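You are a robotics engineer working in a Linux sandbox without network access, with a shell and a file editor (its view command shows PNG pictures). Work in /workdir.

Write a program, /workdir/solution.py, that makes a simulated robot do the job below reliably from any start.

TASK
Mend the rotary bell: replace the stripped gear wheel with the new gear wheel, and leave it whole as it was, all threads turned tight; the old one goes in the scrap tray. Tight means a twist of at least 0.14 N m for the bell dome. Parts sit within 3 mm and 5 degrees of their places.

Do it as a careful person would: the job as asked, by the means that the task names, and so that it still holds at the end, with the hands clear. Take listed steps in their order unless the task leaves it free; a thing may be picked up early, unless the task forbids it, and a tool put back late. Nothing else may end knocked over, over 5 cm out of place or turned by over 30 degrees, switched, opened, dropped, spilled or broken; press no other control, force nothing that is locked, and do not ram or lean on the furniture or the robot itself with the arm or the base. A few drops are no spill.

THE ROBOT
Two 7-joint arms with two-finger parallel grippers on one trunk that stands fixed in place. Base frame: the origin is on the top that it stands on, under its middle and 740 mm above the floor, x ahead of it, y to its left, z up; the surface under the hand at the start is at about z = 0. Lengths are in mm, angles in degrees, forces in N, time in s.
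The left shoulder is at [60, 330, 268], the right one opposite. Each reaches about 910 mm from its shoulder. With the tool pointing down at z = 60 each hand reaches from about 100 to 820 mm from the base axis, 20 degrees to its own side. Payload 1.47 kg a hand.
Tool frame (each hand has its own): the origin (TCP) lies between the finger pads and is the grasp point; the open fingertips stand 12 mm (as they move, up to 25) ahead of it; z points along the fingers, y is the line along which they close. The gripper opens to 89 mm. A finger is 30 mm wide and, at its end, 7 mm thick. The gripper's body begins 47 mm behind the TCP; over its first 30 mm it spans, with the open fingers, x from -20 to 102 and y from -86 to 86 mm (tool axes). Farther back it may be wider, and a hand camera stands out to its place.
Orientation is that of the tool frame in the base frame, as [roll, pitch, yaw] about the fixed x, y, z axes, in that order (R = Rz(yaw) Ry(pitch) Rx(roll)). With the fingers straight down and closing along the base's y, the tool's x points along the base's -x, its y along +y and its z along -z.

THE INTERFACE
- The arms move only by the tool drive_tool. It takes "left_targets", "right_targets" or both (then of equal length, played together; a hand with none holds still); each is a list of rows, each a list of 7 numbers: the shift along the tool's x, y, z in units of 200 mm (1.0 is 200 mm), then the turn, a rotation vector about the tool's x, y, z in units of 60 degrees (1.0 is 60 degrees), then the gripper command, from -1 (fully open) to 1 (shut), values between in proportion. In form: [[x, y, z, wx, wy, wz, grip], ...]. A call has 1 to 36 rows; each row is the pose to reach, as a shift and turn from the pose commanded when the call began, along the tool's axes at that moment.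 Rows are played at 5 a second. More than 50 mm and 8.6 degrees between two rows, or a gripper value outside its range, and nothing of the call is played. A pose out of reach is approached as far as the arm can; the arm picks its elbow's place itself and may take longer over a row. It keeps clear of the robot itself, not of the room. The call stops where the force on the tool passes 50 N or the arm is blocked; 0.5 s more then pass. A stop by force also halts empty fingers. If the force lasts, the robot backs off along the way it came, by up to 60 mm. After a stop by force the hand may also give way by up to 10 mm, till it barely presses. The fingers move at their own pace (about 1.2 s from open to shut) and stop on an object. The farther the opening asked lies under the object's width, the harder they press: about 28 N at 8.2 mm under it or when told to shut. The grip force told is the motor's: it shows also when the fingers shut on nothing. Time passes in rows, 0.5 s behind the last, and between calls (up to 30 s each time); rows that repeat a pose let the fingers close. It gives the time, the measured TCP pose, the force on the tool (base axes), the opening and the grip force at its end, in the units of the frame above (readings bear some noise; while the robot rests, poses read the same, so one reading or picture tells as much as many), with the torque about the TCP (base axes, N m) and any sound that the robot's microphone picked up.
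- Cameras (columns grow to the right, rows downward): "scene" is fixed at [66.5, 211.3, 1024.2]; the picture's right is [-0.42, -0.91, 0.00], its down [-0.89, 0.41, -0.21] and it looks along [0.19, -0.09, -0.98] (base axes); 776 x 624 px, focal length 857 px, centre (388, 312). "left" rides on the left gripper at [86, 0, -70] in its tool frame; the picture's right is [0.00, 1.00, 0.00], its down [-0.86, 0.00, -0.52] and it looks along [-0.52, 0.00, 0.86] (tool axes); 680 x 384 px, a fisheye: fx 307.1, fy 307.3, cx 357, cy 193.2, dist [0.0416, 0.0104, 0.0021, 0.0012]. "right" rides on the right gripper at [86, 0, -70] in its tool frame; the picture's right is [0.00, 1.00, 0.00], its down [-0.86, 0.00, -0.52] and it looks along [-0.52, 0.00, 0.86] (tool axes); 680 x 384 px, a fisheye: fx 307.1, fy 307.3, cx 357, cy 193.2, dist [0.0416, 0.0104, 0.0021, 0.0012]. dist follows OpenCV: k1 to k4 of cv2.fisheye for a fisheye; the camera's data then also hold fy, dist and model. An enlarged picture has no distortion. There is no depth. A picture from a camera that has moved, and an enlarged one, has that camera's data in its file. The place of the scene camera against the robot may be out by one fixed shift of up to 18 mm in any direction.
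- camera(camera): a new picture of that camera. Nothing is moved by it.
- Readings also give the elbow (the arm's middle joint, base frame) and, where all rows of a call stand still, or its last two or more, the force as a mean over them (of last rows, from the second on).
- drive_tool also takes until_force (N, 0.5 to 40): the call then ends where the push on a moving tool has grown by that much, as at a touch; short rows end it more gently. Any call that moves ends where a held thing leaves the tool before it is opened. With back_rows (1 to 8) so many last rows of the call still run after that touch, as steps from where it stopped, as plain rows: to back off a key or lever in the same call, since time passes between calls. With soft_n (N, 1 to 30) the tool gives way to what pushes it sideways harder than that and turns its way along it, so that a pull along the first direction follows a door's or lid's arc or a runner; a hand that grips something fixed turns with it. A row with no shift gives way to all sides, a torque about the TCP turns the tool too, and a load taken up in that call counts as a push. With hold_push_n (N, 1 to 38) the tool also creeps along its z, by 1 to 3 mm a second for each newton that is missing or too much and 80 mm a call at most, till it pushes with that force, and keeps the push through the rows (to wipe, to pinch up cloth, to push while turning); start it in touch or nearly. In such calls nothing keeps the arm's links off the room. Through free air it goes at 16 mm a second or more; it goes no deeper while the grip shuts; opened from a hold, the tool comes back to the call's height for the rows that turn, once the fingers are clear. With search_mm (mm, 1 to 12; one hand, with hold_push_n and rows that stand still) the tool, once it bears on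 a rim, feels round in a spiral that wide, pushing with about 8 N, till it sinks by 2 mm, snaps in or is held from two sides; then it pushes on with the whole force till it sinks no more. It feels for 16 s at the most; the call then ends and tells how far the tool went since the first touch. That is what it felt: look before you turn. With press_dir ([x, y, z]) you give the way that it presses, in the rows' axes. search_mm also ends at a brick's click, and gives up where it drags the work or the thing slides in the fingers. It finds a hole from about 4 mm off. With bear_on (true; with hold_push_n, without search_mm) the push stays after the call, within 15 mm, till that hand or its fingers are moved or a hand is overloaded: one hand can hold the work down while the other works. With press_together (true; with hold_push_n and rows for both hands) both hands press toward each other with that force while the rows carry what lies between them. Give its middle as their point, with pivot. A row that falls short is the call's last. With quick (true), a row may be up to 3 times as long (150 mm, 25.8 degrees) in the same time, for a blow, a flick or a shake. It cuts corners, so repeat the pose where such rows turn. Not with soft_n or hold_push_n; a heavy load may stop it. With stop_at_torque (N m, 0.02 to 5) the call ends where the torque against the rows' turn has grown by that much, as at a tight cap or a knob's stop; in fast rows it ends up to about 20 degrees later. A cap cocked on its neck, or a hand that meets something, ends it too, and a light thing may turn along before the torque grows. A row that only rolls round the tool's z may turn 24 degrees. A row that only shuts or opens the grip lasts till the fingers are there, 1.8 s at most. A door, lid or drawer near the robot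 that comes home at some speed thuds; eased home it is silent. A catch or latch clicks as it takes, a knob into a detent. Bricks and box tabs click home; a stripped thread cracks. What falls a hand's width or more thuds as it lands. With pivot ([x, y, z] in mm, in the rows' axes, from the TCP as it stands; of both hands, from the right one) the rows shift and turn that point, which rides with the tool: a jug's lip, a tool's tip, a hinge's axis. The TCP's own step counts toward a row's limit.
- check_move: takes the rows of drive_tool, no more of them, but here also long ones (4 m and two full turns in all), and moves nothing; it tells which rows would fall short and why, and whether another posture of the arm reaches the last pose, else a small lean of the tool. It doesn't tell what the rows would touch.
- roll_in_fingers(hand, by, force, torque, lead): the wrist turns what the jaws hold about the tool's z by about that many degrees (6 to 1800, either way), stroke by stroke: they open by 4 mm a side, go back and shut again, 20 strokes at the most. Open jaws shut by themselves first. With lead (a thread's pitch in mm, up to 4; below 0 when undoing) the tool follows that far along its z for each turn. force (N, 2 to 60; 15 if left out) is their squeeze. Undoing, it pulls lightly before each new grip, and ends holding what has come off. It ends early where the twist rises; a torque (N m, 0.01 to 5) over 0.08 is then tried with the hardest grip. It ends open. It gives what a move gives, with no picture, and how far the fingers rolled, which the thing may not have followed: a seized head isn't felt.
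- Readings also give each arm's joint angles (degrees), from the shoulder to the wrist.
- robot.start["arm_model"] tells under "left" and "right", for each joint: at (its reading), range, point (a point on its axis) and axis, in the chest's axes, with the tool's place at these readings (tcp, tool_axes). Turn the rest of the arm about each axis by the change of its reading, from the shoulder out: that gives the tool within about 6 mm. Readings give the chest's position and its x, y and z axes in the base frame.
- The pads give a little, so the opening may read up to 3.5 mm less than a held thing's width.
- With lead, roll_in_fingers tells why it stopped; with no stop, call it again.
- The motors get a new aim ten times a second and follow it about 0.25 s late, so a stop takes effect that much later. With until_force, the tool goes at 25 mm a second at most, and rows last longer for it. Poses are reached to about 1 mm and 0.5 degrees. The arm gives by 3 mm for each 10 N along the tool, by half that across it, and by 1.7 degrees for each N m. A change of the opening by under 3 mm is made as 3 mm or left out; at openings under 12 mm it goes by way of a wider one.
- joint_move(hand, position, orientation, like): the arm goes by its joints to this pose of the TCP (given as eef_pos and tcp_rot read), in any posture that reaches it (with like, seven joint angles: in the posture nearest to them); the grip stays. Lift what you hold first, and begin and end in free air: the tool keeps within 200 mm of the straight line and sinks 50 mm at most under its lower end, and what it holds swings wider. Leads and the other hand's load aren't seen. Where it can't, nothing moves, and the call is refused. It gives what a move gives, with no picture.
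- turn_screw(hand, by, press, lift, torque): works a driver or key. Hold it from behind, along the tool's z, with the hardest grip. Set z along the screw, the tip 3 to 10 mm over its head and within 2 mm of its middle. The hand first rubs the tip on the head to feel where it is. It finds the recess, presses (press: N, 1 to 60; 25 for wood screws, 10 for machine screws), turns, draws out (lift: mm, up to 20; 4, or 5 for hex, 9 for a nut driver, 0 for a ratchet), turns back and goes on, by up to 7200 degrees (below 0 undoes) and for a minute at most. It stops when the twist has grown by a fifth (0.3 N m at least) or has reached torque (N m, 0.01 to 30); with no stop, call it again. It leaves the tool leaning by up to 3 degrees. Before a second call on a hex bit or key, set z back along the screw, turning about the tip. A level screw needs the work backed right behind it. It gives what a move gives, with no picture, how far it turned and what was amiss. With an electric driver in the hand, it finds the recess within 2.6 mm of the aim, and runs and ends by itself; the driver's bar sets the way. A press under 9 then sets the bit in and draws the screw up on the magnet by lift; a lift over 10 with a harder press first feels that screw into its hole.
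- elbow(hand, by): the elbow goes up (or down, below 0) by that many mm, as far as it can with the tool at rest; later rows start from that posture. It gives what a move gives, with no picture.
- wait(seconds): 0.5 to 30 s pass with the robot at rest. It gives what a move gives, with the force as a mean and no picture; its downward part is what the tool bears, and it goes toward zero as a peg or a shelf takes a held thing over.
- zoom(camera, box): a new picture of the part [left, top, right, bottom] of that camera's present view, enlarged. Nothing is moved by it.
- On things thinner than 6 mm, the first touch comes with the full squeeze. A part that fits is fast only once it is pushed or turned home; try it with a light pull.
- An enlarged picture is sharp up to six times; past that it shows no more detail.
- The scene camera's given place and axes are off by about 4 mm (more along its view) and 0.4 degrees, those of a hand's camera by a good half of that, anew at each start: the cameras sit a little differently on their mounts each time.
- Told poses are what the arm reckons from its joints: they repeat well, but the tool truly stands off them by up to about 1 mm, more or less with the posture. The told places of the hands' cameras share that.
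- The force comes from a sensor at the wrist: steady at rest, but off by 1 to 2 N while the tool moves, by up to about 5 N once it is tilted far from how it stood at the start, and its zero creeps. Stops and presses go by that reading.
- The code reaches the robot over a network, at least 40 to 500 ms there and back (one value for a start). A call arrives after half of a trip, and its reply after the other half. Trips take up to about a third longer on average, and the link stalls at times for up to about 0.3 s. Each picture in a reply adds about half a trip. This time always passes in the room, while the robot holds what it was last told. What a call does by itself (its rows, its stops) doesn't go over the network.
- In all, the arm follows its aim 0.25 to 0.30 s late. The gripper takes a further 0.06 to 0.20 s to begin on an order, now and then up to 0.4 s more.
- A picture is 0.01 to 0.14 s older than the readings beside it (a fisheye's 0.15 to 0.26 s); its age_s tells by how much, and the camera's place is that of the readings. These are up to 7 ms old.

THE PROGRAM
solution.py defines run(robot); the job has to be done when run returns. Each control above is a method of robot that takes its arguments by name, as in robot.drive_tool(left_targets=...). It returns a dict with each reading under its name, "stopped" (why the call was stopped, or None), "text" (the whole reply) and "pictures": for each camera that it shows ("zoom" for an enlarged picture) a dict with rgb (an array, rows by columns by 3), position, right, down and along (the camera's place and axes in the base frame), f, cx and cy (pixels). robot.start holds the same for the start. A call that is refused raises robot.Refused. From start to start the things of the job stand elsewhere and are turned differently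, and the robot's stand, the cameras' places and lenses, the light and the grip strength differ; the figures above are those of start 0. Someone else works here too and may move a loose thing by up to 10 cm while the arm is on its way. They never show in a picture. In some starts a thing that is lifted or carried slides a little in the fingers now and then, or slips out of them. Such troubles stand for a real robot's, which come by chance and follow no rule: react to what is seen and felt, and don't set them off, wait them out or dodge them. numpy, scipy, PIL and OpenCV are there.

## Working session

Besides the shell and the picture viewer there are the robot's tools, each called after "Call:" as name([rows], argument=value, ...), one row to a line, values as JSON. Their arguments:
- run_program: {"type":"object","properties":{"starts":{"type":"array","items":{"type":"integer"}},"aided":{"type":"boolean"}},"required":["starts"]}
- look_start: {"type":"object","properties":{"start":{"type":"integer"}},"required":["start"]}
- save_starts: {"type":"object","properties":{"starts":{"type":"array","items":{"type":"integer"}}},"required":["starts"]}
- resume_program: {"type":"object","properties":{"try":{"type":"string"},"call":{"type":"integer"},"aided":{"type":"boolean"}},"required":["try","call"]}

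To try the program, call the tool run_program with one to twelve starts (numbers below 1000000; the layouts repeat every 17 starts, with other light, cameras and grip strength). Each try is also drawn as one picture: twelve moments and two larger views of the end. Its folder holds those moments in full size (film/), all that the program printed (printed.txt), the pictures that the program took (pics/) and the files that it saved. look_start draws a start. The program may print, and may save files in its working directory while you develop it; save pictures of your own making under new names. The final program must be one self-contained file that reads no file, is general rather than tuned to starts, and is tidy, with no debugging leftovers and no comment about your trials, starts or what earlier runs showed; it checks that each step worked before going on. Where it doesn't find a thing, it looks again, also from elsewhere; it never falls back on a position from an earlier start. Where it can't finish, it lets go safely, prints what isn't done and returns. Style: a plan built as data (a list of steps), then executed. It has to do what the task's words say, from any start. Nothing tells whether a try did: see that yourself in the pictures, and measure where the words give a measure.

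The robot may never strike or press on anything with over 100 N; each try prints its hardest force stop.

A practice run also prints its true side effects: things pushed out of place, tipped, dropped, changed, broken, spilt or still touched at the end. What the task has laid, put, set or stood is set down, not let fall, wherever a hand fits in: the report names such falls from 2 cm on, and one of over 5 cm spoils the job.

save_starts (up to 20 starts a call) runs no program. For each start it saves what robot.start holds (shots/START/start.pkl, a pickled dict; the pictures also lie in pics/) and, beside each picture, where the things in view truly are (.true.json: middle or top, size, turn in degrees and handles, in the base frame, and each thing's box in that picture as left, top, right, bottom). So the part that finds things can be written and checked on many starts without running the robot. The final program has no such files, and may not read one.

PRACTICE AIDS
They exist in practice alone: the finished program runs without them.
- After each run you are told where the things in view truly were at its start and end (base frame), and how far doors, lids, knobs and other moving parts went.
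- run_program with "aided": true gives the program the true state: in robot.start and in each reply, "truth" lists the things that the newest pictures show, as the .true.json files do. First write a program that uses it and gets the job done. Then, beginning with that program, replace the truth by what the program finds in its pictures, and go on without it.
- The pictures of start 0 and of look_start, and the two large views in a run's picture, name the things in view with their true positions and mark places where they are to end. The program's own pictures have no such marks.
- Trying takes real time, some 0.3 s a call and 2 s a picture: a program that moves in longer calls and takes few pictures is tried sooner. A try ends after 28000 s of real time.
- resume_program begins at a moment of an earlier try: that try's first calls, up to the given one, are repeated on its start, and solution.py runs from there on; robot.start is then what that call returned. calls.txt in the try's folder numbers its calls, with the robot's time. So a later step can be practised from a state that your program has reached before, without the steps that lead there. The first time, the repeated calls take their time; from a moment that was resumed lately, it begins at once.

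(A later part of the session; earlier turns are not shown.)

Call:
run_program(starts=[400,401,402,403,404,405,406,407,408,409,410,411], aided=false)

```text
start 400: the program ran to its end; ended at 641 s after 353 calls; force stops 0; side effects: none; picture: runs/055_start400/film.png
truly, at the start (base frame, mm): new gear wheel middle [330.0, -8.0, 6.0], turned 180.0 degrees; bell dome middle [318.0, 120.0, 74.0], turned -90.0 degrees; bell scrap top [409.0, 97.0, 4.0], turned 92.0 degrees; blue plug middle [387.0, -188.0, 6.0], turned 90.0 degrees; bell parts board middle [388.0, 290.0, 10.0], turned -90.0 degrees; thumb lever middle [296.0, 136.0, 56.0], turned to -0.0 degrees (shut 0.0, open 24.0); scrap tray middle [409.0, 97.0, 13.0], turned 92.0 degrees; blue plug middle [387.0, -252.0, 6.0], turned 90.0 degrees; bell leaflet middle [613.0, 100.0, 133.0], turned -89.0 degrees; blue lead middle [288.0, -220.0, 3.0]; black plug middle [387.0, -298.0, 6.0], turned 90.0 degrees; black lead middle [287.0, -330.0, 3.0]; black plug middle [387.0, -362.0, 6.0], turned 90.0 degrees
truly, at the end (base frame, mm): new gear wheel middle [318.0, 105.0, 61.0], turned -173.0 degrees; bell striker middle [318.0, 120.0, 64.0], turned -90.0 degrees; retaining collar middle [318.0, 120.0, 75.0], turned -90.0 degrees; bell dome middle [318.0, 120.0, 74.0], turned 43.0 degrees; stripped gear wheel middle [409.0, 96.0, 10.0], turned -20.0 degrees; bell scrap top [409.0, 97.0, 4.0], turned 92.0 degrees; thumb lever middle [296.0, 136.0, 56.0], turned to -0.0 degrees (shut 0.0, open 24.0); scrap tray middle [409.0, 97.0, 13.0], turned 92.0 degrees; bell parts board middle [388.0, 288.0, 10.0], turned -90.0 degrees; bell leaflet middle [613.0, 100.0, 133.0], turned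 -89.0 degrees; white plug middle [387.0, -407.0, 6.0], turned 90.0 degrees; black lead middle [287.0, -330.0, 3.0]; black plug middle [387.0, -362.0, 6.0], turned 90.0 degrees; blue plug middle [387.0, -188.0, 6.0], turned 90.0 degrees; black plug middle [387.0, -298.0, 6.0], turned 90.0 degrees; blue lead middle [288.0, -220.0, 3.0]
truly, parts that move: thumb lever turns from 0 (shut) to 24 (open) degrees: -0 at the start, -0 to -0 on the way, -0 at the end
The bell is mended.

start 401: the program ran to its end; ended at 636 s after 373 calls; force stops 0; side effects: none; picture: runs/055_start401/film.png
truly, at the start (base frame, mm): new gear wheel middle [166.0, 13.0, 6.0], turned -169.0 degrees; bell dome middle [268.0, 120.0, 74.0], turned -90.0 degrees; bell scrap top [331.0, -14.0, 4.0], turned -32.0 degrees; bell leaflet middle [556.0, 148.0, 133.0], turned -95.0 degrees; thumb lever middle [246.0, 136.0, 56.0], turned to -0.0 degrees (shut 0.0, open 24.0); bell parts board middle [338.0, 290.0, 10.0], turned -90.0 degrees; scrap tray middle [331.0, -14.0, 13.0], turned -32.0 degrees; blue plug middle [337.0, -188.0, 6.0], turned 90.0 degrees; blue lead middle [238.0, -220.0, 3.0]; blue plug middle [337.0, -252.0, 6.0], turned 90.0 degrees
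truly, at the end (base frame, mm): new gear wheel middle [268.0, 106.0, 61.0], turned -173.0 degrees; bell striker middle [268.0, 120.0, 64.0], turned -90.0 degrees; retaining collar middle [268.0, 120.0, 75.0], turned -92.0 degrees; bell dome middle [268.0, 120.0, 74.0], turned 46.0 degrees; stripped gear wheel middle [331.0, -15.0, 10.0], turned -100.0 degrees; bell scrap top [331.0, -14.0, 4.0], turned -32.0 degrees; thumb lever middle [246.0, 136.0, 56.0], turned to -0.0 degrees (shut 0.0, open 24.0); scrap tray middle [331.0, -14.0, 13.0], turned -32.0 degrees; bell parts board middle [339.0, 290.0, 10.0], turned -90.0 degrees; bell leaflet middle [556.0, 148.0, 133.0], turned -95.0 degrees; white plug middle [337.0, -407.0, 6.0], turned 90.0 degrees; black plug middle [337.0, -362.0, 6.0], turned 90.0 degrees; black lead middle [238.0, -330.0, 3.0]; black plug middle [337.0, -298.0, 6.0], turned 90.0 degrees; blue plug middle [337.0, -188.0, 6.0], turned 90.0 degrees; blue lead middle [238.0, -220.0, 3.0]
truly, parts that move: thumb lever turns from 0 (shut) to 24 (open) degrees: -0 at the start, -0 to -0 on the way, -0 at the end
The bell is mended.

start 402: the program ran to its end; ended at 631 s after 383 calls; force stops 0; side effects: none; picture: runs/055_start402/film.png
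truly, at the start (base frame, mm): new gear wheel middle [350.0, -137.0, 6.0], turned -29.0 degrees; bell dome middle [318.0, -30.0, 74.0], turned -90.0 degrees; bell scrap top [412.0, -8.0, 4.0], turned -166.0 degrees; thumb lever middle [296.0, -14.0, 56.0], turned to -0.0 degrees (shut 0.0, open 24.0); bell parts board middle [388.0, 140.0, 10.0], turned -90.0 degrees; scrap tray middle [412.0, -8.0, 13.0], turned -166.0 degrees; bell leaflet middle [608.0, -25.0, 133.0], turned -94.0 degrees; blue plug middle [387.0, -338.0, 6.0], turned 90.0 degrees; blue lead middle [288.0, -370.0, 3.0]; blue plug middle [387.0, -402.0, 6.0], turned 90.0 degrees
truly, at the end (base frame, mm): new gear wheel middle [318.0, -45.0, 61.0], turned -20.0 degrees; bell striker middle [318.0, -30.0, 64.0], turned -90.0 degrees; retaining collar middle [318.0, -30.0, 75.0], turned -89.0 degrees; bell dome middle [318.0, -30.0, 74.0], turned 49.0 degrees; stripped gear wheel middle [412.0, -10.0, 10.0], turned -91.0 degrees; bell scrap top [412.0, -8.0, 4.0], turned -166.0 degrees; thumb lever middle [296.0, -14.0, 56.0], turned to -0.0 degrees (shut 0.0, open 24.0); scrap tray middle [412.0, -8.0, 13.0], turned -166.0 degrees; bell parts board middle [388.0, 138.0, 10.0], turned -90.0 degrees; bell leaflet middle [608.0, -25.0, 133.0], turned -94.0 degrees; black lead middle [288.0, -480.0, 3.0]; black plug middle [387.0, -512.0, 6.0], turned 90.0 degrees; black plug middle [387.0, -448.0, 6.0], turned 90.0 degrees; white plug middle [387.0, -557.0, 6.0], turned 90.0 degrees; blue lead middle [288.0, -370.0, 3.0]; blue plug middle [387.0, -402.0, 6.0], turned 90.0 degrees
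truly, parts that move: thumb lever turns from 0 (shut) to 24 (open) degrees: -0 at the start, -0 to -0 on the way, -0 at the end
The bell is mended.

start 403: the program ran to its end; ended at 674 s after 394 calls; force stops 0; side effects: none; picture: runs/055_start403/film.png
truly, at the start (base frame, mm): new gear wheel middle [251.0, 101.0, 6.0], turned 35.0 degrees; bell dome middle [318.0, 120.0, 74.0], turned -90.0 degrees; bell scrap top [370.0, -3.0, 4.0], turned -58.0 degrees; bell leaflet middle [612.0, 111.0, 133.0], turned -93.0 degrees; scrap tray middle [370.0, -3.0, 13.0], turned -58.0 degrees; bell parts board middle [388.0, 290.0, 10.0], turned -90.0 degrees; pedal ball race middle [328.0, 650.0, 23.0], turned -90.0 degrees; blue plug middle [387.0, -188.0, 6.0], turned 90.0 degrees; pedal ball race middle [265.0, 643.0, 23.0], turned -90.0 degrees; thumb lever middle [296.0, 136.0, 56.0], turned to -0.0 degrees (shut 0.0, open 24.0); blue plug middle [387.0, -252.0, 6.0], turned 90.0 degrees; pedal reflector middle [328.0, 720.0, 40.0], turned -90.0 degrees; black plug middle [387.0, -298.0, 6.0], turned 90.0 degrees; blue lead middle [288.0, -220.0, 3.0]; pedal parts board middle [293.0, 705.0, 13.0], turned -90.0 degrees; pedal reflector middle [328.0, 770.0, 40.0], turned 90.0 degrees
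truly, at the end (base frame, mm): bell dome middle [318.0, 120.0, 74.0], turned 47.0 degrees; stripped gear wheel middle [370.0, -2.0, 10.0], turned -125.0 degrees; bell scrap top [370.0, -3.0, 4.0], turned -58.0 degrees; thumb lever middle [296.0, 136.0, 56.0], turned to -0.0 degrees (shut 0.0, open 24.0); scrap tray middle [370.0, -3.0, 13.0], turned -58.0 degrees; bell parts board middle [389.0, 290.0, 10.0], turned -90.0 degrees; bell leaflet middle [612.0, 111.0, 133.0], turned -93.0 degrees; white plug middle [387.0, -407.0, 6.0], turned 90.0 degrees; black lead middle [288.0, -330.0, 3.0]; black plug middle [387.0, -362.0, 6.0], turned 90.0 degrees; blue plug middle [387.0, -188.0, 6.0], turned 90.0 degrees; black plug middle [387.0, -298.0, 6.0], turned 90.0 degrees; blue lead middle [288.0, -220.0, 3.0]; blue plug middle [387.0, -252.0, 6.0], turned 90.0 degrees
truly, parts that move: thumb lever turns from 0 (shut) to 24 (open) degrees: -0 at the start, -0 to -0 on the way, -0 at the end
The bell is mended.

start 404: the program ran to its end; ended at 563 s after 366 calls; force stops 0; side effects: none; picture: runs/055_start404/film.png
truly, at the start (base frame, mm): new gear wheel middle [171.0, 39.0, 6.0], turned 118.0 degrees; bell dome middle [318.0, 70.0, 74.0], turned -90.0 degrees; bell scrap top [365.0, -69.0, 4.0], turned -34.0 degrees; thumb lever middle [296.0, 86.0, 56.0], turned to -0.0 degrees (shut 0.0, open 24.0); scrap tray middle [365.0, -69.0, 13.0], turned -34.0 degrees; bell parts board middle [388.0, 240.0, 10.0], turned -90.0 degrees; blue plug middle [387.0, -238.0, 6.0], turned 90.0 degrees; bell leaflet middle [615.0, 80.0, 133.0], turned -90.0 degrees; blue lead middle [288.0, -270.0, 3.0]; blue plug middle [387.0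, -302.0, 6.0], turned 90.0 degrees; black plug middle [387.0, -348.0, 6.0], turned 90.0 degrees; black lead middle [288.0, -380.0, 3.0]; black plug middle [387.0, -412.0, 6.0], turned 90.0 degrees
truly, at the end (base frame, mm): new gear wheel middle [318.0, 55.0, 61.0], turned 105.0 degrees; bell striker middle [318.0, 70.0, 64.0], turned -90.0 degrees; retaining collar middle [318.0, 70.0, 75.0], turned -87.0 degrees; bell dome middle [318.0, 70.0, 74.0], turned 46.0 degrees; stripped gear wheel middle [364.0, -71.0, 10.0], turned -100.0 degrees; bell scrap top [365.0, -69.0, 4.0], turned -34.0 degrees; thumb lever middle [296.0, 86.0, 56.0], turned to -0.0 degrees (shut 0.0, open 24.0); scrap tray middle [365.0, -69.0, 13.0], turned -34.0 degrees; bell parts board middle [387.0, 239.0, 10.0], turned -90.0 degrees; bell leaflet middle [615.0, 80.0, 133.0], turned -90.0 degrees; black lead middle [288.0, -380.0, 3.0]; white plug middle [387.0, -457.0, 6.0], turned 90.0 degrees; black plug middle [387.0, -412.0, 6.0], turned 90.0 degrees; black plug middle [387.0, -348.0, 6.0], turned 90.0 degrees; blue plug middle [387.0, -238.0, 6.0], turned 90.0 degrees; blue plug middle [387.0, -302.0, 6.0], turned 90.0 degrees
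truly, parts that move: thumb lever turns from 0 (shut) to 24 (open) degrees: -0 at the start, -0 to -0 on the way, -0 at the end
The bell is mended.

start 405: the program ran to its end; ended at 656 s after 388 calls; force stops 0; side effects: none; picture: runs/055_start405/film.png
truly, at the start (base frame, mm): new gear wheel middle [426.0, 110.0, 6.0], turned 130.0 degrees; bell dome middle [318.0, 170.0, 74.0], turned -90.0 degrees; bell scrap top [284.0, -58.0, 4.0], turned 95.0 degrees; bell leaflet middle [603.0, 154.0, 133.0], turned -87.0 degrees; bell parts board middle [388.0, 340.0, 10.0], turned -90.0 degrees; blue plug middle [387.0, -138.0, 6.0], turned 90.0 degrees; thumb lever middle [296.0, 186.0, 56.0], turned to -0.0 degrees (shut 0.0, open 24.0); scrap tray middle [284.0, -58.0, 13.0], turned 95.0 degrees; pedal ball race middle [328.0, 700.0, 23.0], turned -90.0 degrees; blue plug middle [387.0, -202.0, 6.0], turned 90.0 degrees; pedal ball race middle [265.0, 693.0, 23.0], turned -90.0 degrees; blue lead middle [288.0, -170.0, 3.0]; pedal reflector middle [328.0, 770.0, 40.0], turned -90.0 degrees; black plug middle [387.0, -248.0, 6.0], turned 90.0 degrees; pedal parts board middle [293.0, 755.0, 13.0], turned -90.0 degrees; pedal reflector middle [328.0, 820.0, 40.0], turned 90.0 degrees
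truly, at the end (base frame, mm): new gear wheel middle [318.0, 155.0, 61.0], turned 130.0 degrees; bell striker middle [318.0, 170.0, 64.0], turned -90.0 degrees; retaining collar middle [318.0, 170.0, 75.0], turned -94.0 degrees; bell dome middle [318.0, 170.0, 74.0], turned 49.0 degrees; stripped gear wheel middle [286.0, -59.0, 10.0], turned -156.0 degrees; bell scrap top [284.0, -58.0, 4.0], turned 95.0 degrees; thumb lever middle [296.0, 186.0, 56.0], turned to -0.0 degrees (shut 0.0, open 24.0); bell parts board middle [389.0, 339.0, 10.0], turned -91.0 degrees; bell leaflet middle [603.0, 154.0, 133.0], turned -87.0 degrees; scrap tray middle [284.0, -58.0, 13.0], turned 95.0 degrees; white plug middle [387.0, -357.0, 6.0], turned 90.0 degrees; blue plug middle [387.0, -138.0, 6.0], turned 90.0 degrees; black lead middle [287.0, -280.0, 3.0]; black plug middle [387.0, -312.0, 6.0], turned 90.0 degrees; blue lead middle [288.0, -170.0, 3.0]; black plug middle [387.0, -248.0, 6.0], turned 90.0 degrees
truly, parts that move: thumb lever turns from 0 (shut) to 24 (open) degrees: -0 at the start, -0 to -0 on the way, -0 at the end
The bell is mended.

start 406: the program ran to its end; ended at 738 s after 401 calls; force stops 0; side effects: none; picture: runs/055_start406/film.png
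truly, at the start (base frame, mm): new gear wheel middle [378.0, 73.0, 6.0], turned -79.0 degrees; bell dome middle [318.0, 20.0, 74.0], turned -90.0 degrees; bell scrap top [269.0, -171.0, 4.0], turned 136.0 degrees; bell leaflet middle [586.0, 62.0, 133.0], turned -99.0 degrees; bell parts board middle [388.0, 190.0, 10.0], turned -90.0 degrees; thumb lever middle [296.0, 36.0, 56.0], turned to -0.0 degrees (shut 0.0, open 24.0); scrap tray middle [269.0, -171.0, 13.0], turned 136.0 degrees; blue plug middle [387.0, -288.0, 6.0], turned 90.0 degrees; blue lead middle [288.0, -320.0, 3.0]; blue plug middle [387.0, -352.0, 6.0], turned 90.0 degrees; black plug middle [387.0, -398.0, 6.0], turned 90.0 degrees
truly, at the end (base frame, mm): new gear wheel middle [318.0, 6.0, 61.0], turned 7.0 degrees; bell striker middle [318.0, 20.0, 64.0], turned -90.0 degrees; retaining collar middle [318.0, 20.0, 75.0], turned -89.0 degrees; bell dome middle [318.0, 20.0, 74.0], turned -7.0 degrees; stripped gear wheel middle [274.0, -177.0, 10.0], turned -115.0 degrees; bell scrap top [269.0, -171.0, 4.0], turned 136.0 degrees; thumb lever middle [296.0, 36.0, 56.0], turned to -0.0 degrees (shut 0.0, open 24.0); bell parts board middle [389.0, 189.0, 10.0], turned -91.0 degrees; bell leaflet middle [586.0, 62.0, 133.0], turned -99.0 degrees; scrap tray middle [269.0, -171.0, 13.0], turned 136.0 degrees; black lead middle [287.0, -430.0, 3.0]; white plug middle [387.0, -507.0, 6.0], turned 90.0 degrees; black plug middle [387.0, -462.0, 6.0], turned 90.0 degrees; black plug middle [387.0, -398.0, 6.0], turned 90.0 degrees; blue lead middle [288.0, -320.0, 3.0]; blue plug middle [387.0, -352.0, 6.0], turned 90.0 degrees
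truly, parts that move: thumb lever turns from 0 (shut) to 24 (open) degrees: -0 at the start, -0 to -0 on the way, -0 at the end
The bell is mended.

start 407: the program ran to its end; ended at 576 s after 363 calls; force stops 0; side effects: none; picture: runs/055_start407/film.png
truly, at the start (base frame, mm): new gear wheel middle [181.0, 42.0, 6.0], turned -90.0 degrees; bell dome middle [268.0, 70.0, 74.0], turned -90.0 degrees; bell scrap top [315.0, -65.0, 4.0], turned -144.0 degrees; scrap tray middle [315.0, -65.0, 13.0], turned -144.0 degrees; bell leaflet middle [543.0, 98.0, 133.0], turned -85.0 degrees; thumb lever middle [246.0, 86.0, 56.0], turned to -0.0 degrees (shut 0.0, open 24.0); blue plug middle [337.0, -238.0, 6.0], turned 90.0 degrees; bell parts board middle [338.0, 240.0, 10.0], turned -90.0 degrees; blue plug middle [337.0, -302.0, 6.0], turned 90.0 degrees; blue lead middle [238.0, -270.0, 3.0]; black plug middle [337.0, -348.0, 6.0], turned 90.0 degrees
truly, at the end (base frame, mm): new gear wheel middle [268.0, 55.0, 61.0], turned -104.0 degrees; bell striker middle [268.0, 70.0, 64.0], turned -90.0 degrees; retaining collar middle [268.0, 70.0, 75.0], turned -89.0 degrees; bell dome middle [268.0, 70.0, 74.0], turned 45.0 degrees; stripped gear wheel middle [316.0, -66.0, 10.0], turned -80.0 degrees; bell scrap top [315.0, -65.0, 4.0], turned -144.0 degrees; thumb lever middle [246.0, 86.0, 56.0], turned to -0.0 degrees (shut 0.0, open 24.0); scrap tray middle [315.0, -65.0, 13.0], turned -144.0 degrees; bell parts board middle [338.0, 238.0, 10.0], turned -90.0 degrees; bell leaflet middle [543.0, 98.0, 133.0], turned -85.0 degrees; white plug middle [337.0, -457.0, 6.0], turned 90.0 degrees; black plug middle [337.0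, -412.0, 6.0], turned 90.0 degrees; black lead middle [237.0, -380.0, 3.0]; black plug middle [337.0, -348.0, 6.0], turned 90.0 degrees; blue plug middle [337.0, -302.0, 6.0], turned 90.0 degrees; blue plug middle [337.0, -238.0, 6.0], turned 90.0 degrees
truly, parts that move: thumb lever turns from 0 (shut) to 24 (open) degrees: -0 at the start, -0 to -0 on the way, -0 at the end
The bell is mended.

start 408: the program ran to its end; ended at 739 s after 365 calls; force stops 0; side effects: none; picture: runs/055_start408/film.png
truly, at the start (base frame, mm): new gear wheel middle [189.0, 12.0, 6.0], turned -35.0 degrees; bell dome middle [318.0, 120.0, 74.0], turned -90.0 degrees; bell scrap top [278.0, -78.0, 4.0], turned 83.0 degrees; scrap tray middle [278.0, -78.0, 13.0], turned 83.0 degrees; thumb lever middle [296.0, 136.0, 56.0], turned to -0.0 degrees (shut 0.0, open 24.0); blue plug middle [387.0, -188.0, 6.0], turned 90.0 degrees; bell leaflet middle [584.0, 202.0, 133.0], turned -100.0 degrees; bell parts board middle [388.0, 290.0, 10.0], turned -90.0 degrees; blue plug middle [387.0, -252.0, 6.0], turned 90.0 degrees; blue lead middle [288.0, -220.0, 3.0]; black plug middle [387.0, -298.0, 6.0], turned 90.0 degrees; black lead middle [288.0, -330.0, 3.0]; black plug middle [387.0, -362.0, 6.0], turned 90.0 degrees
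truly, at the end (base frame, mm): new gear wheel middle [318.0, 106.0, 61.0], turned -36.0 degrees; bell striker middle [318.0, 120.0, 64.0], turned -90.0 degrees; retaining collar middle [318.0, 120.0, 75.0], turned -90.0 degrees; bell dome middle [318.0, 120.0, 74.0], turned 42.0 degrees; stripped gear wheel middle [278.0, -80.0, 10.0], turned -26.0 degrees; bell scrap top [278.0, -78.0, 4.0], turned 83.0 degrees; thumb lever middle [296.0, 136.0, 56.0], turned to -0.0 degrees (shut 0.0, open 24.0); bell parts board middle [387.0, 289.0, 10.0], turned -90.0 degrees; scrap tray middle [278.0, -78.0, 13.0], turned 83.0 degrees; bell leaflet middle [584.0, 202.0, 133.0], turned -100.0 degrees; white plug middle [387.0, -407.0, 6.0], turned 90.0 degrees; black lead middle [288.0, -330.0, 3.0]; black plug middle [387.0, -362.0, 6.0], turned 90.0 degrees; blue plug middle [387.0, -188.0, 6.0], turned 90.0 degrees; black plug middle [387.0, -298.0, 6.0], turned 90.0 degrees; blue lead middle [288.0, -220.0, 3.0]
truly, parts that move: thumb lever turns from 0 (shut) to 24 (open) degrees: -0 at the start, -0 to -0 on the way, -0 at the end
The bell is mended.

start 409: the program ran to its end; ended at 538 s after 344 calls; force stops 0; side effects: none; picture: runs/055_start409/film.png
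truly, at the start (base frame, mm): new gear wheel middle [408.0, 33.0, 6.0], turned -35.0 degrees; bell dome middle [318.0, 170.0, 74.0], turned -90.0 degrees; bell scrap top [207.0, 149.0, 4.0], turned 43.0 degrees; thumb lever middle [296.0, 186.0, 56.0], turned to -0.0 degrees (shut 0.0, open 24.0); bell parts board middle [388.0, 340.0, 10.0], turned -90.0 degrees; bell leaflet middle [605.0, 295.0, 133.0], turned -90.0 degrees; blue plug middle [387.0, -138.0, 6.0], turned 90.0 degrees; scrap tray middle [207.0, 149.0, 13.0], turned 43.0 degrees; blue lead middle [288.0, -170.0, 3.0]; blue plug middle [387.0, -202.0, 6.0], turned 90.0 degrees; black plug middle [387.0, -248.0, 6.0], turned 90.0 degrees; pedal ball race middle [328.0, 700.0, 23.0], turned -90.0 degrees; pedal ball race middle [265.0, 693.0, 23.0], turned -90.0 degrees
truly, at the end (base frame, mm): new gear wheel middle [318.0, 156.0, 61.0], turned -34.0 degrees; bell striker middle [318.0, 170.0, 64.0], turned -90.0 degrees; retaining collar middle [318.0, 170.0, 75.0], turned -83.0 degrees; bell dome middle [318.0, 170.0, 74.0], turned 46.0 degrees; stripped gear wheel middle [206.0, 141.0, 10.0], turned -99.0 degrees; bell scrap top [207.0, 149.0, 4.0], turned 43.0 degrees; thumb lever middle [296.0, 186.0, 56.0], turned to -0.0 degrees (shut 0.0, open 24.0); scrap tray middle [207.0, 149.0, 13.0], turned 43.0 degrees; bell parts board middle [387.0, 340.0, 10.0], turned -90.0 degrees; bell leaflet middle [605.0, 295.0, 133.0], turned -90.0 degrees; white plug middle [387.0, -357.0, 6.0], turned 90.0 degrees; blue plug middle [387.0, -138.0, 6.0], turned 90.0 degrees; black lead middle [288.0, -280.0, 3.0]; black plug middle [387.0, -312.0, 6.0], turned 90.0 degrees; blue lead middle [288.0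, -170.0, 3.0]; black plug middle [387.0, -248.0, 6.0], turned 90.0 degrees
truly, parts that move: thumb lever turns from 0 (shut) to 24 (open) degrees: -0 at the start, -0 to -0 on the way, -0 at the end
The bell is mended.

start 410: the program ran to its end; ended at 687 s after 431 calls; force stops 0; side effects: none; picture: runs/055_start410/film.png
truly, at the start (base frame, mm): new gear wheel middle [184.0, 115.0, 6.0], turned -156.0 degrees; bell dome middle [318.0, 170.0, 74.0], turned -90.0 degrees; bell scrap top [205.0, 33.0, 4.0], turned 166.0 degrees; pedal ball race middle [328.0, 700.0, 23.0], turned -90.0 degrees; blue plug middle [387.0, -138.0, 6.0], turned 90.0 degrees; bell parts board middle [388.0, 340.0, 10.0], turned -90.0 degrees; pedal ball race middle [265.0, 693.0, 23.0], turned -90.0 degrees; thumb lever middle [296.0, 186.0, 56.0], turned to -0.0 degrees (shut 0.0, open 24.0); pedal reflector middle [328.0, 770.0, 40.0], turned -90.0 degrees; blue plug middle [387.0, -202.0, 6.0], turned 90.0 degrees; bell leaflet middle [577.0, 280.0, 133.0], turned -81.0 degrees; blue lead middle [288.0, -170.0, 3.0]; pedal parts board middle [293.0, 755.0, 13.0], turned -90.0 degrees; black plug middle [387.0, -248.0, 6.0], turned 90.0 degrees; end plate middle [263.0, 785.0, 24.0], turned -90.0 degrees; pedal reflector middle [328.0, 820.0, 40.0], turned 90.0 degrees
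truly, at the end (base frame, mm): new gear wheel middle [318.0, 156.0, 61.0], turned -159.0 degrees; bell striker middle [318.0, 170.0, 64.0], turned -90.0 degrees; retaining collar middle [318.0, 170.0, 75.0], turned -129.0 degrees; bell dome middle [318.0, 170.0, 74.0], turned 42.0 degrees; stripped gear wheel middle [206.0, 32.0, 10.0], turned -90.0 degrees; bell scrap top [205.0, 33.0, 4.0], turned 166.0 degrees; thumb lever middle [296.0, 186.0, 56.0], turned to -0.0 degrees (shut 0.0, open 24.0); scrap tray middle [205.0, 33.0, 13.0], turned 166.0 degrees; bell parts board middle [388.0, 339.0, 10.0], turned -91.0 degrees; bell leaflet middle [577.0, 280.0, 133.0], turned -81.0 degrees; white plug middle [387.0, -357.0, 6.0], turned 90.0 degrees; blue plug middle [387.0, -138.0, 6.0], turned 90.0 degrees; black lead middle [287.0, -280.0, 3.0]; black plug middle [387.0, -312.0, 6.0], turned 90.0 degrees; blue lead middle [288.0, -170.0, 3.0]; black plug middle [387.0, -248.0, 6.0], turned 90.0 degrees
truly, parts that move: thumb lever turns from 0 (shut) to 24 (open) degrees: -0 at the start, -0 to -0 on the way, -0 at the end
put the collar on its peg: the part slipped out of the fingers
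put the collar back: the part slipped out of the fingers
The bell is mended.

start 411: the program ran to its end; ended at 629 s after 376 calls; force stops 0; side effects: none; picture: runs/055_start411/film.png
truly, at the start (base frame, mm): new gear wheel middle [103.0, -21.0, 6.0], turned 50.0 degrees; bell dome middle [268.0, 70.0, 74.0], turned -90.0 degrees; bell scrap top [328.0, -100.0, 4.0], turned -90.0 degrees; thumb lever middle [246.0, 86.0, 56.0], turned to -0.0 degrees (shut 0.0, open 24.0); bell leaflet middle [551.0, 98.0, 133.0], turned -88.0 degrees; scrap tray middle [328.0, -100.0, 13.0], turned -90.0 degrees; blue plug middle [337.0, -238.0, 6.0], turned 90.0 degrees; bell parts board middle [338.0, 240.0, 10.0], turned -90.0 degrees; blue plug middle [337.0, -302.0, 6.0], turned 90.0 degrees; blue lead middle [238.0, -270.0, 3.0]; black plug middle [337.0, -348.0, 6.0], turned 90.0 degrees; black plug middle [337.0, -412.0, 6.0], turned 90.0 degrees; black lead middle [238.0, -380.0, 3.0]; white plug middle [337.0, -457.0, 6.0], turned 90.0 degrees
truly, at the end (base frame, mm): new gear wheel middle [268.0, 55.0, 61.0], turned -7.0 degrees; bell striker middle [268.0, 70.0, 64.0], turned -90.0 degrees; retaining collar middle [268.0, 70.0, 75.0], turned -89.0 degrees; bell dome middle [268.0, 70.0, 74.0], turned 43.0 degrees; stripped gear wheel middle [329.0, -101.0, 10.0], turned -20.0 degrees; bell scrap top [328.0, -100.0, 4.0], turned -90.0 degrees; thumb lever middle [246.0, 86.0, 56.0], turned to -0.0 degrees (shut 0.0, open 24.0); scrap tray middle [328.0, -100.0, 13.0], turned -90.0 degrees; bell parts board middle [338.0, 239.0, 10.0], turned -90.0 degrees; bell leaflet middle [551.0, 98.0, 133.0], turned -88.0 degrees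; white plug middle [337.0, -457.0, 6.0], turned 90.0 degrees; black plug middle [337.0, -412.0, 6.0], turned 90.0 degrees; black lead middle [238.0, -380.0, 3.0]; black plug middle [337.0, -348.0, 6.0], turned 90.0 degrees; blue plug middle [337.0, -302.0, 6.0], turned 90.0 degrees; blue plug middle [337.0, -238.0, 6.0], turned 90.0 degrees
truly, parts that move: thumb lever turns from 0 (shut) to 24 (open) degrees: -0 at the start, -0 to -0 on the way, -0 at the end
The bell is mended.
```

```bash
cd /workdir && ls runs/055_start406 && tail -45 runs/055_start406/calls.txt | cut -c1-260; echo; cat dev/lg.sh
```

```text
calls.txt
film
film.png
pics
printed.txt
solution.py
357 585.5 s drive_tool
358 595.3 s drive_tool
359 596.5 s drive_tool
360 601.9 s drive_tool
361 604.3 s drive_tool
362 605.5 s drive_tool
363 607.3 s drive_tool
364 610.9 s drive_tool
365 612.9 s drive_tool
366 615.3 s drive_tool
367 617.5 s drive_tool
368 618.9 s drive_tool
369 619.2 s zoom
370 622.3 s drive_tool
371 623.7 s drive_tool
372 624.9 s drive_tool
373 626.1 s drive_tool
374 627.3 s drive_tool
375 629.0 s drive_tool
376 636.2 s drive_tool
377 638.6 s drive_tool
378 640.7 s drive_tool
379 642.1 s drive_tool
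380 643.7 s drive_tool
381 645.7 s drive_tool
382 646.0 s zoom
383 647.4 s drive_tool
384 650.0 s drive_tool
385 651.5 s drive_tool
386 654.4 s drive_tool
387 656.0 s drive_tool
388 657.3 s drive_tool
389 658.5 s drive_tool
390 659.7 s drive_tool
391 722.7 s roll_in_fingers
392 723.9 s drive_tool
393 725.1 s drive_tool
394 726.4 s drive_tool
395 727.6 s drive_tool
396 729.2 s drive_tool
397 730.7 s drive_tool
398 732.3 s drive_tool
399 734.9 s drive_tool
400 735.1 s zoom
401 737.4 s drive_tool

#!/bin/bash
# lg.sh RUN FROM TO [WIDTH] [T] : compact log of calls FROM..TO (T keeps the truth)
awk -v a=$2 -v b=$3 '{ if (match($0,/^\[[0-9]+/)) n=substr($0,2,RLENGTH-1)+0; if (n>=a && n<=b) print }' /workdir/runs/$1/log.txt | if [ -n "$5" ]; then cat; else grep -v TRUTH; fi | sed -E 's/ t=[0-9.]+\]/]/; s/>move>drive/>mv/; s/set_down>//; s/rot \[[^]]*, ([-0-9.]+)\]/yaw \1/; s/close_view zoom/z/; s/ +/ /g; s/_outline//; s/\{.until_force.: /{uf /' | grep -v '>z$' | grep -v STATE | cut -c1-${4:-200}
```

```bash
cd /workdir && tail -32 runs/055_start405/calls.txt | cut -c1-260
```

```text
357 543.5 s drive_tool
358 544.5 s drive_tool
359 545.8 s drive_tool
360 546.0 s zoom
361 549.1 s drive_tool
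362 550.5 s drive_tool
363 551.6 s drive_tool
364 552.7 s drive_tool
365 554.4 s drive_tool
366 561.5 s drive_tool
367 563.8 s drive_tool
368 565.7 s drive_tool
369 567.5 s drive_tool
370 569.0 s drive_tool
371 570.7 s drive_tool
372 570.9 s zoom
373 572.3 s drive_tool
374 574.9 s drive_tool
375 576.2 s drive_tool
376 579.0 s drive_tool
377 580.6 s drive_tool
378 642.6 s roll_in_fingers
379 643.7 s drive_tool
380 644.9 s drive_tool
381 646.0 s drive_tool
382 647.1 s drive_tool
383 648.6 s drive_tool
384 649.9 s drive_tool
385 651.3 s drive_tool
386 653.8 s drive_tool
387 654.0 s zoom
388 656.1 s drive_tool
```

View /workdir/runs/055_start406/film.png

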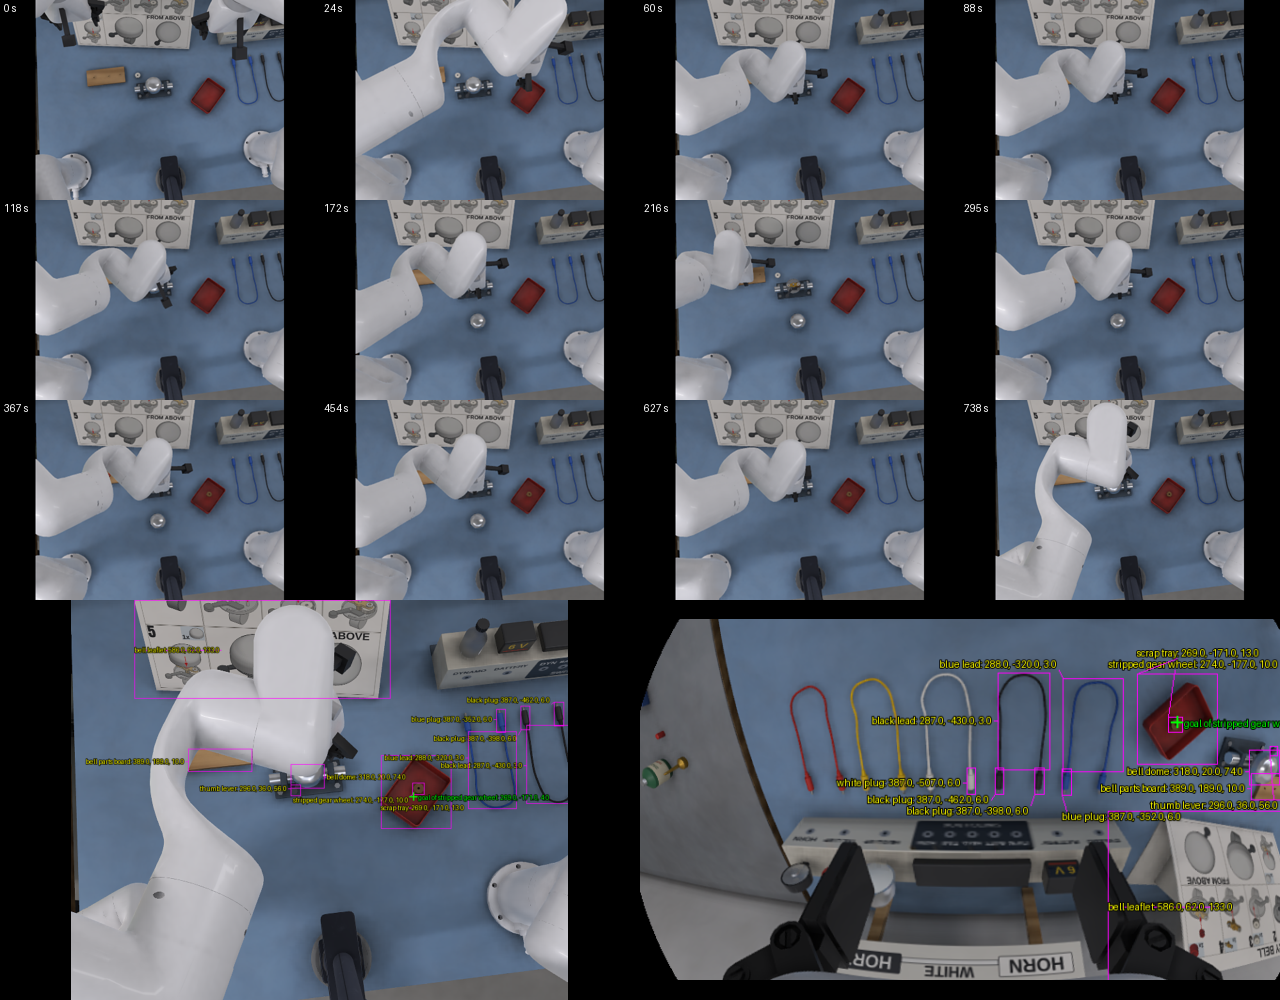

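```bash
cd /workdir && cp solution.py dev/old/final_v9.py && cp -r dev/src dev/old/src_v9 && cat dev/src/e_arm.py && cat dev/build.sh
```

```text
# ----------------------------------------------------------------------- arm

WRIST_ZERO = 165.0          # about the hand's yaw when the last joint is at zero


class Mishap(Exception):
    """Something went wrong that another try may put right."""


class Arm:
    """One arm, with a running estimate (aim) of the pose that it is commanded to."""

    def __init__(self, robot, side):
        self.robot, self.side = robot, side
        self.reading = robot.start
        self.aim = self.pose
        self.jaw = self.opening
        self.held_width = None
        self.posture = self.read("joint angles")[:6]

    def read(self, name):
        return np.array(self.reading[f"{self.side}_{name}"], float)

    @property
    def pose(self):
        return Pose(self.read("eef_pos"), Rotation.from_euler("xyz", self.read("tcp_rot"), degrees=True).as_matrix())

    @property
    def yaw(self):
        """The hand's yaw, counted on as the last joint is wound."""
        wound = self.read("joint angles")[6] + WRIST_ZERO
        return wound + wrap(self.aim.yaw + 180 - wound)

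    @property
    def contorted(self):
        return np.abs(self.read("joint angles")[:6] - self.posture).max() > 120

    @property
    def opening(self):
        return float(self.read("opening"))

    @property
    def force(self):
        return self.read("wrist_force")

    @property
    def holds(self):
        """Whether something keeps the fingers from closing as far as they are told to."""
        return self.opening > self.jaw + 2

    @property
    def stopped(self):
        return self.reading["stopped"] or ""

    def row(self, pose):
        step = self.aim.inverse() @ pose
        values = [*(step.p / 200), *(turn_vector(step.R) / 60), np.clip(1 - 2 * self.jaw / 89, -1, 1)]
        return [round(float(value), 6) for value in values]

    def follow(self, path, loaded=False, **options):
        """Plays these poses; under load the arm is meant to stand off its aim."""
        start, goal = self.aim, path[-1]
        self.reading = self.robot.drive_tool(**{f"{self.side}_targets": [self.row(pose) for pose in path]}, **options)
        reached = self.pose
        if "row's line" in self.stopped and np.linalg.norm(goal.p - start.p) > 1:
            way = goal.p - start.p
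            self.aim = Pose(start.p + way * np.clip((reached.p - start.p) @ way / (way @ way), 0, 1), reached.R)
        elif self.stopped or "hold_push_n" in options or (not loaded and np.linalg.norm(reached.p - goal.p) > 4):
            self.aim = reached
        else:
            trust = 0.0 if loaded else 0.6
            self.aim = Pose(goal.p + trust * (reached.p - goal.p),
                            turn(*(trust * turn_vector(reached.R @ goal.R.T))) @ goal.R)
        if self.held_width and self.opening < self.held_width - 4:
            self.held_width = None
            raise Mishap("the part slipped out of the fingers")

    def drive(self, goal, step=40.0, settle=1, **options):
        """A straight move that may end early, at a touch."""
        start = self.aim
        shift, twist = goal.p - start.p, turn_vector(goal.R @ start.R.T)
        count = min(36 - settle, max(1, math.ceil(max(np.linalg.norm(shift) / step, np.linalg.norm(twist) / 8))))
        path = [Pose(start.p + share * shift, turn(*(share * twist)) @ start.R)
                for share in np.arange(1, count + 1) / count]
        self.follow(path + [goal] * settle, **options)

    def move(self, goal, step=40.0, **options):
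        """A straight move that has to arrive."""
        for _ in range(3):
            self.drive(goal, step, **options)
            if np.linalg.norm(self.pose.p - goal.p) < 3 and "left the tool" not in self.stopped:
                return
            if "force" in self.stopped or "blocked" in self.stopped:
                break
        raise Mishap(f"the hand did not get to {np.round(goal.p)}: {self.stopped or 'out of reach'}")

    def centre_on(self, goal, tolerance=0.45):
        """Corrects what a move has left over."""
        for _ in range(3):
            if np.linalg.norm(self.pose.p - goal.p) < tolerance:
                return
            self.drive(goal)

    def swing(self, yaw):
        """Rolls the hand about its own axis to this yaw."""
        for _ in range(5):
            angle = float(np.clip(yaw - self.yaw, -170, 170))
            if abs(angle) < 8:
                return
            count = math.ceil(abs(angle) / 20)
            self.follow([self.aim @ Pose(R=turn(z=-angle * k / count)) for k in range(1, count + 1)])
        raise Mishap("the wrist did not turn")

    def unwind(self, points, yaw):
        """Goes by the joints, in the posture that the arm began with, to the first of these points that it can."""
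        posture = [*self.posture.tolist(), yaw - WRIST_ZERO]
        for point in points:
            with suppress(self.robot.Refused):
                self.reading = self.robot.joint_move(hand=self.side, position=list(point),
                                                     orientation=[180, 0, yaw - 180], like=posture)
                self.aim = self.pose
                return

    def grip(self, opening):
        self.jaw, self.held_width = opening, None
        self.follow([self.aim], loaded=True)
        if self.read("grasp_force") < 5:
            self.jaw = self.opening

    def screw(self, centre, angle, lead, step, rise=0.0, **options):
        """Turns about the upright through this point, following a thread's lead, offset upward by rise."""
        axis = upright(centre)
        start = axis.inverse() @ self.aim
        turns = np.linspace(0, angle, math.ceil(abs(angle) / step) + 1)
        self.follow([axis @ upright([0, 0, rise + lead * part / 360], part) @ start for part in [*turns, angle]],
                    loaded=True, **options)

    def roll(self, **options):
        self.reading = self.robot.roll_in_fingers(hand=self.side, **options)
        self.aim, self.jaw, self.held_width = self.pose, self.opening, None

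    def reaches(self, yaw, point, *poses):
        """Whether the hand can roll to this yaw, go to this point and then through these poses."""
        roll = [0.0, 0.0, float(self.yaw - yaw) / 60]
        row = self.row(hand_pose(point, yaw))
        rows = [[0.0, 0.0, 0.0, *roll, row[6]], [*row[:3], *roll, row[6]], *map(self.row, poses)]
        return "every row is in reach" in self.robot.check_move(**{f"{self.side}_targets": rows})["text"]

    def drag(self, shift, push):
        """Moves by this level shift while pushing down."""
        path = [self.aim.shifted(share * shift) for share in np.clip(np.linspace(-0.2, 1, 30), 0, 1)]
        self.follow(path, hold_push_n=push, press_dir=(-self.aim.R[2]).tolist())

    def feel_for_hole(self):
        """Lets the held part feel round on a rim till it sinks, then takes the load off."""
        level = self.aim.R
        self.follow([self.aim] * 2, hold_push_n=4, search_mm=3)
        self.drive(Pose(self.pose.p, level), step=3, loaded=True)

    def press(self, floor, limit):
        """Pushes down, yielding sideways, till the TCP is at the floor, something snaps or the push is at the limit.

        Ends without load where the tool got to, and tells whether a snap was heard.
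        """
        zero, lean, snapped = self.force, np.zeros(2), False
        level = self.aim.R
        for _ in range(30):
            push = self.force - zero
            if snapped or push[2] > limit or self.pose.p[2] < floor:
                break
            lean += 0.08 * push[:2]
            self.drive(self.aim.shifted([*(0.15 * push[:2] + lean), -1.5]), step=0.8, settle=2, loaded=True)
            snapped = "snap" in self.reading["text"]
        self.drive(Pose(self.pose.p, level), step=3, loaded=True)
        return snapped or "snap" in self.reading["text"]


#!/bin/bash
# build.sh [extra files...] : concatenates the sources into solution.py
cd /workdir
cat dev/src/*.py > dev/sol.py
cat dev/sol.py "$@" > solution.py
```

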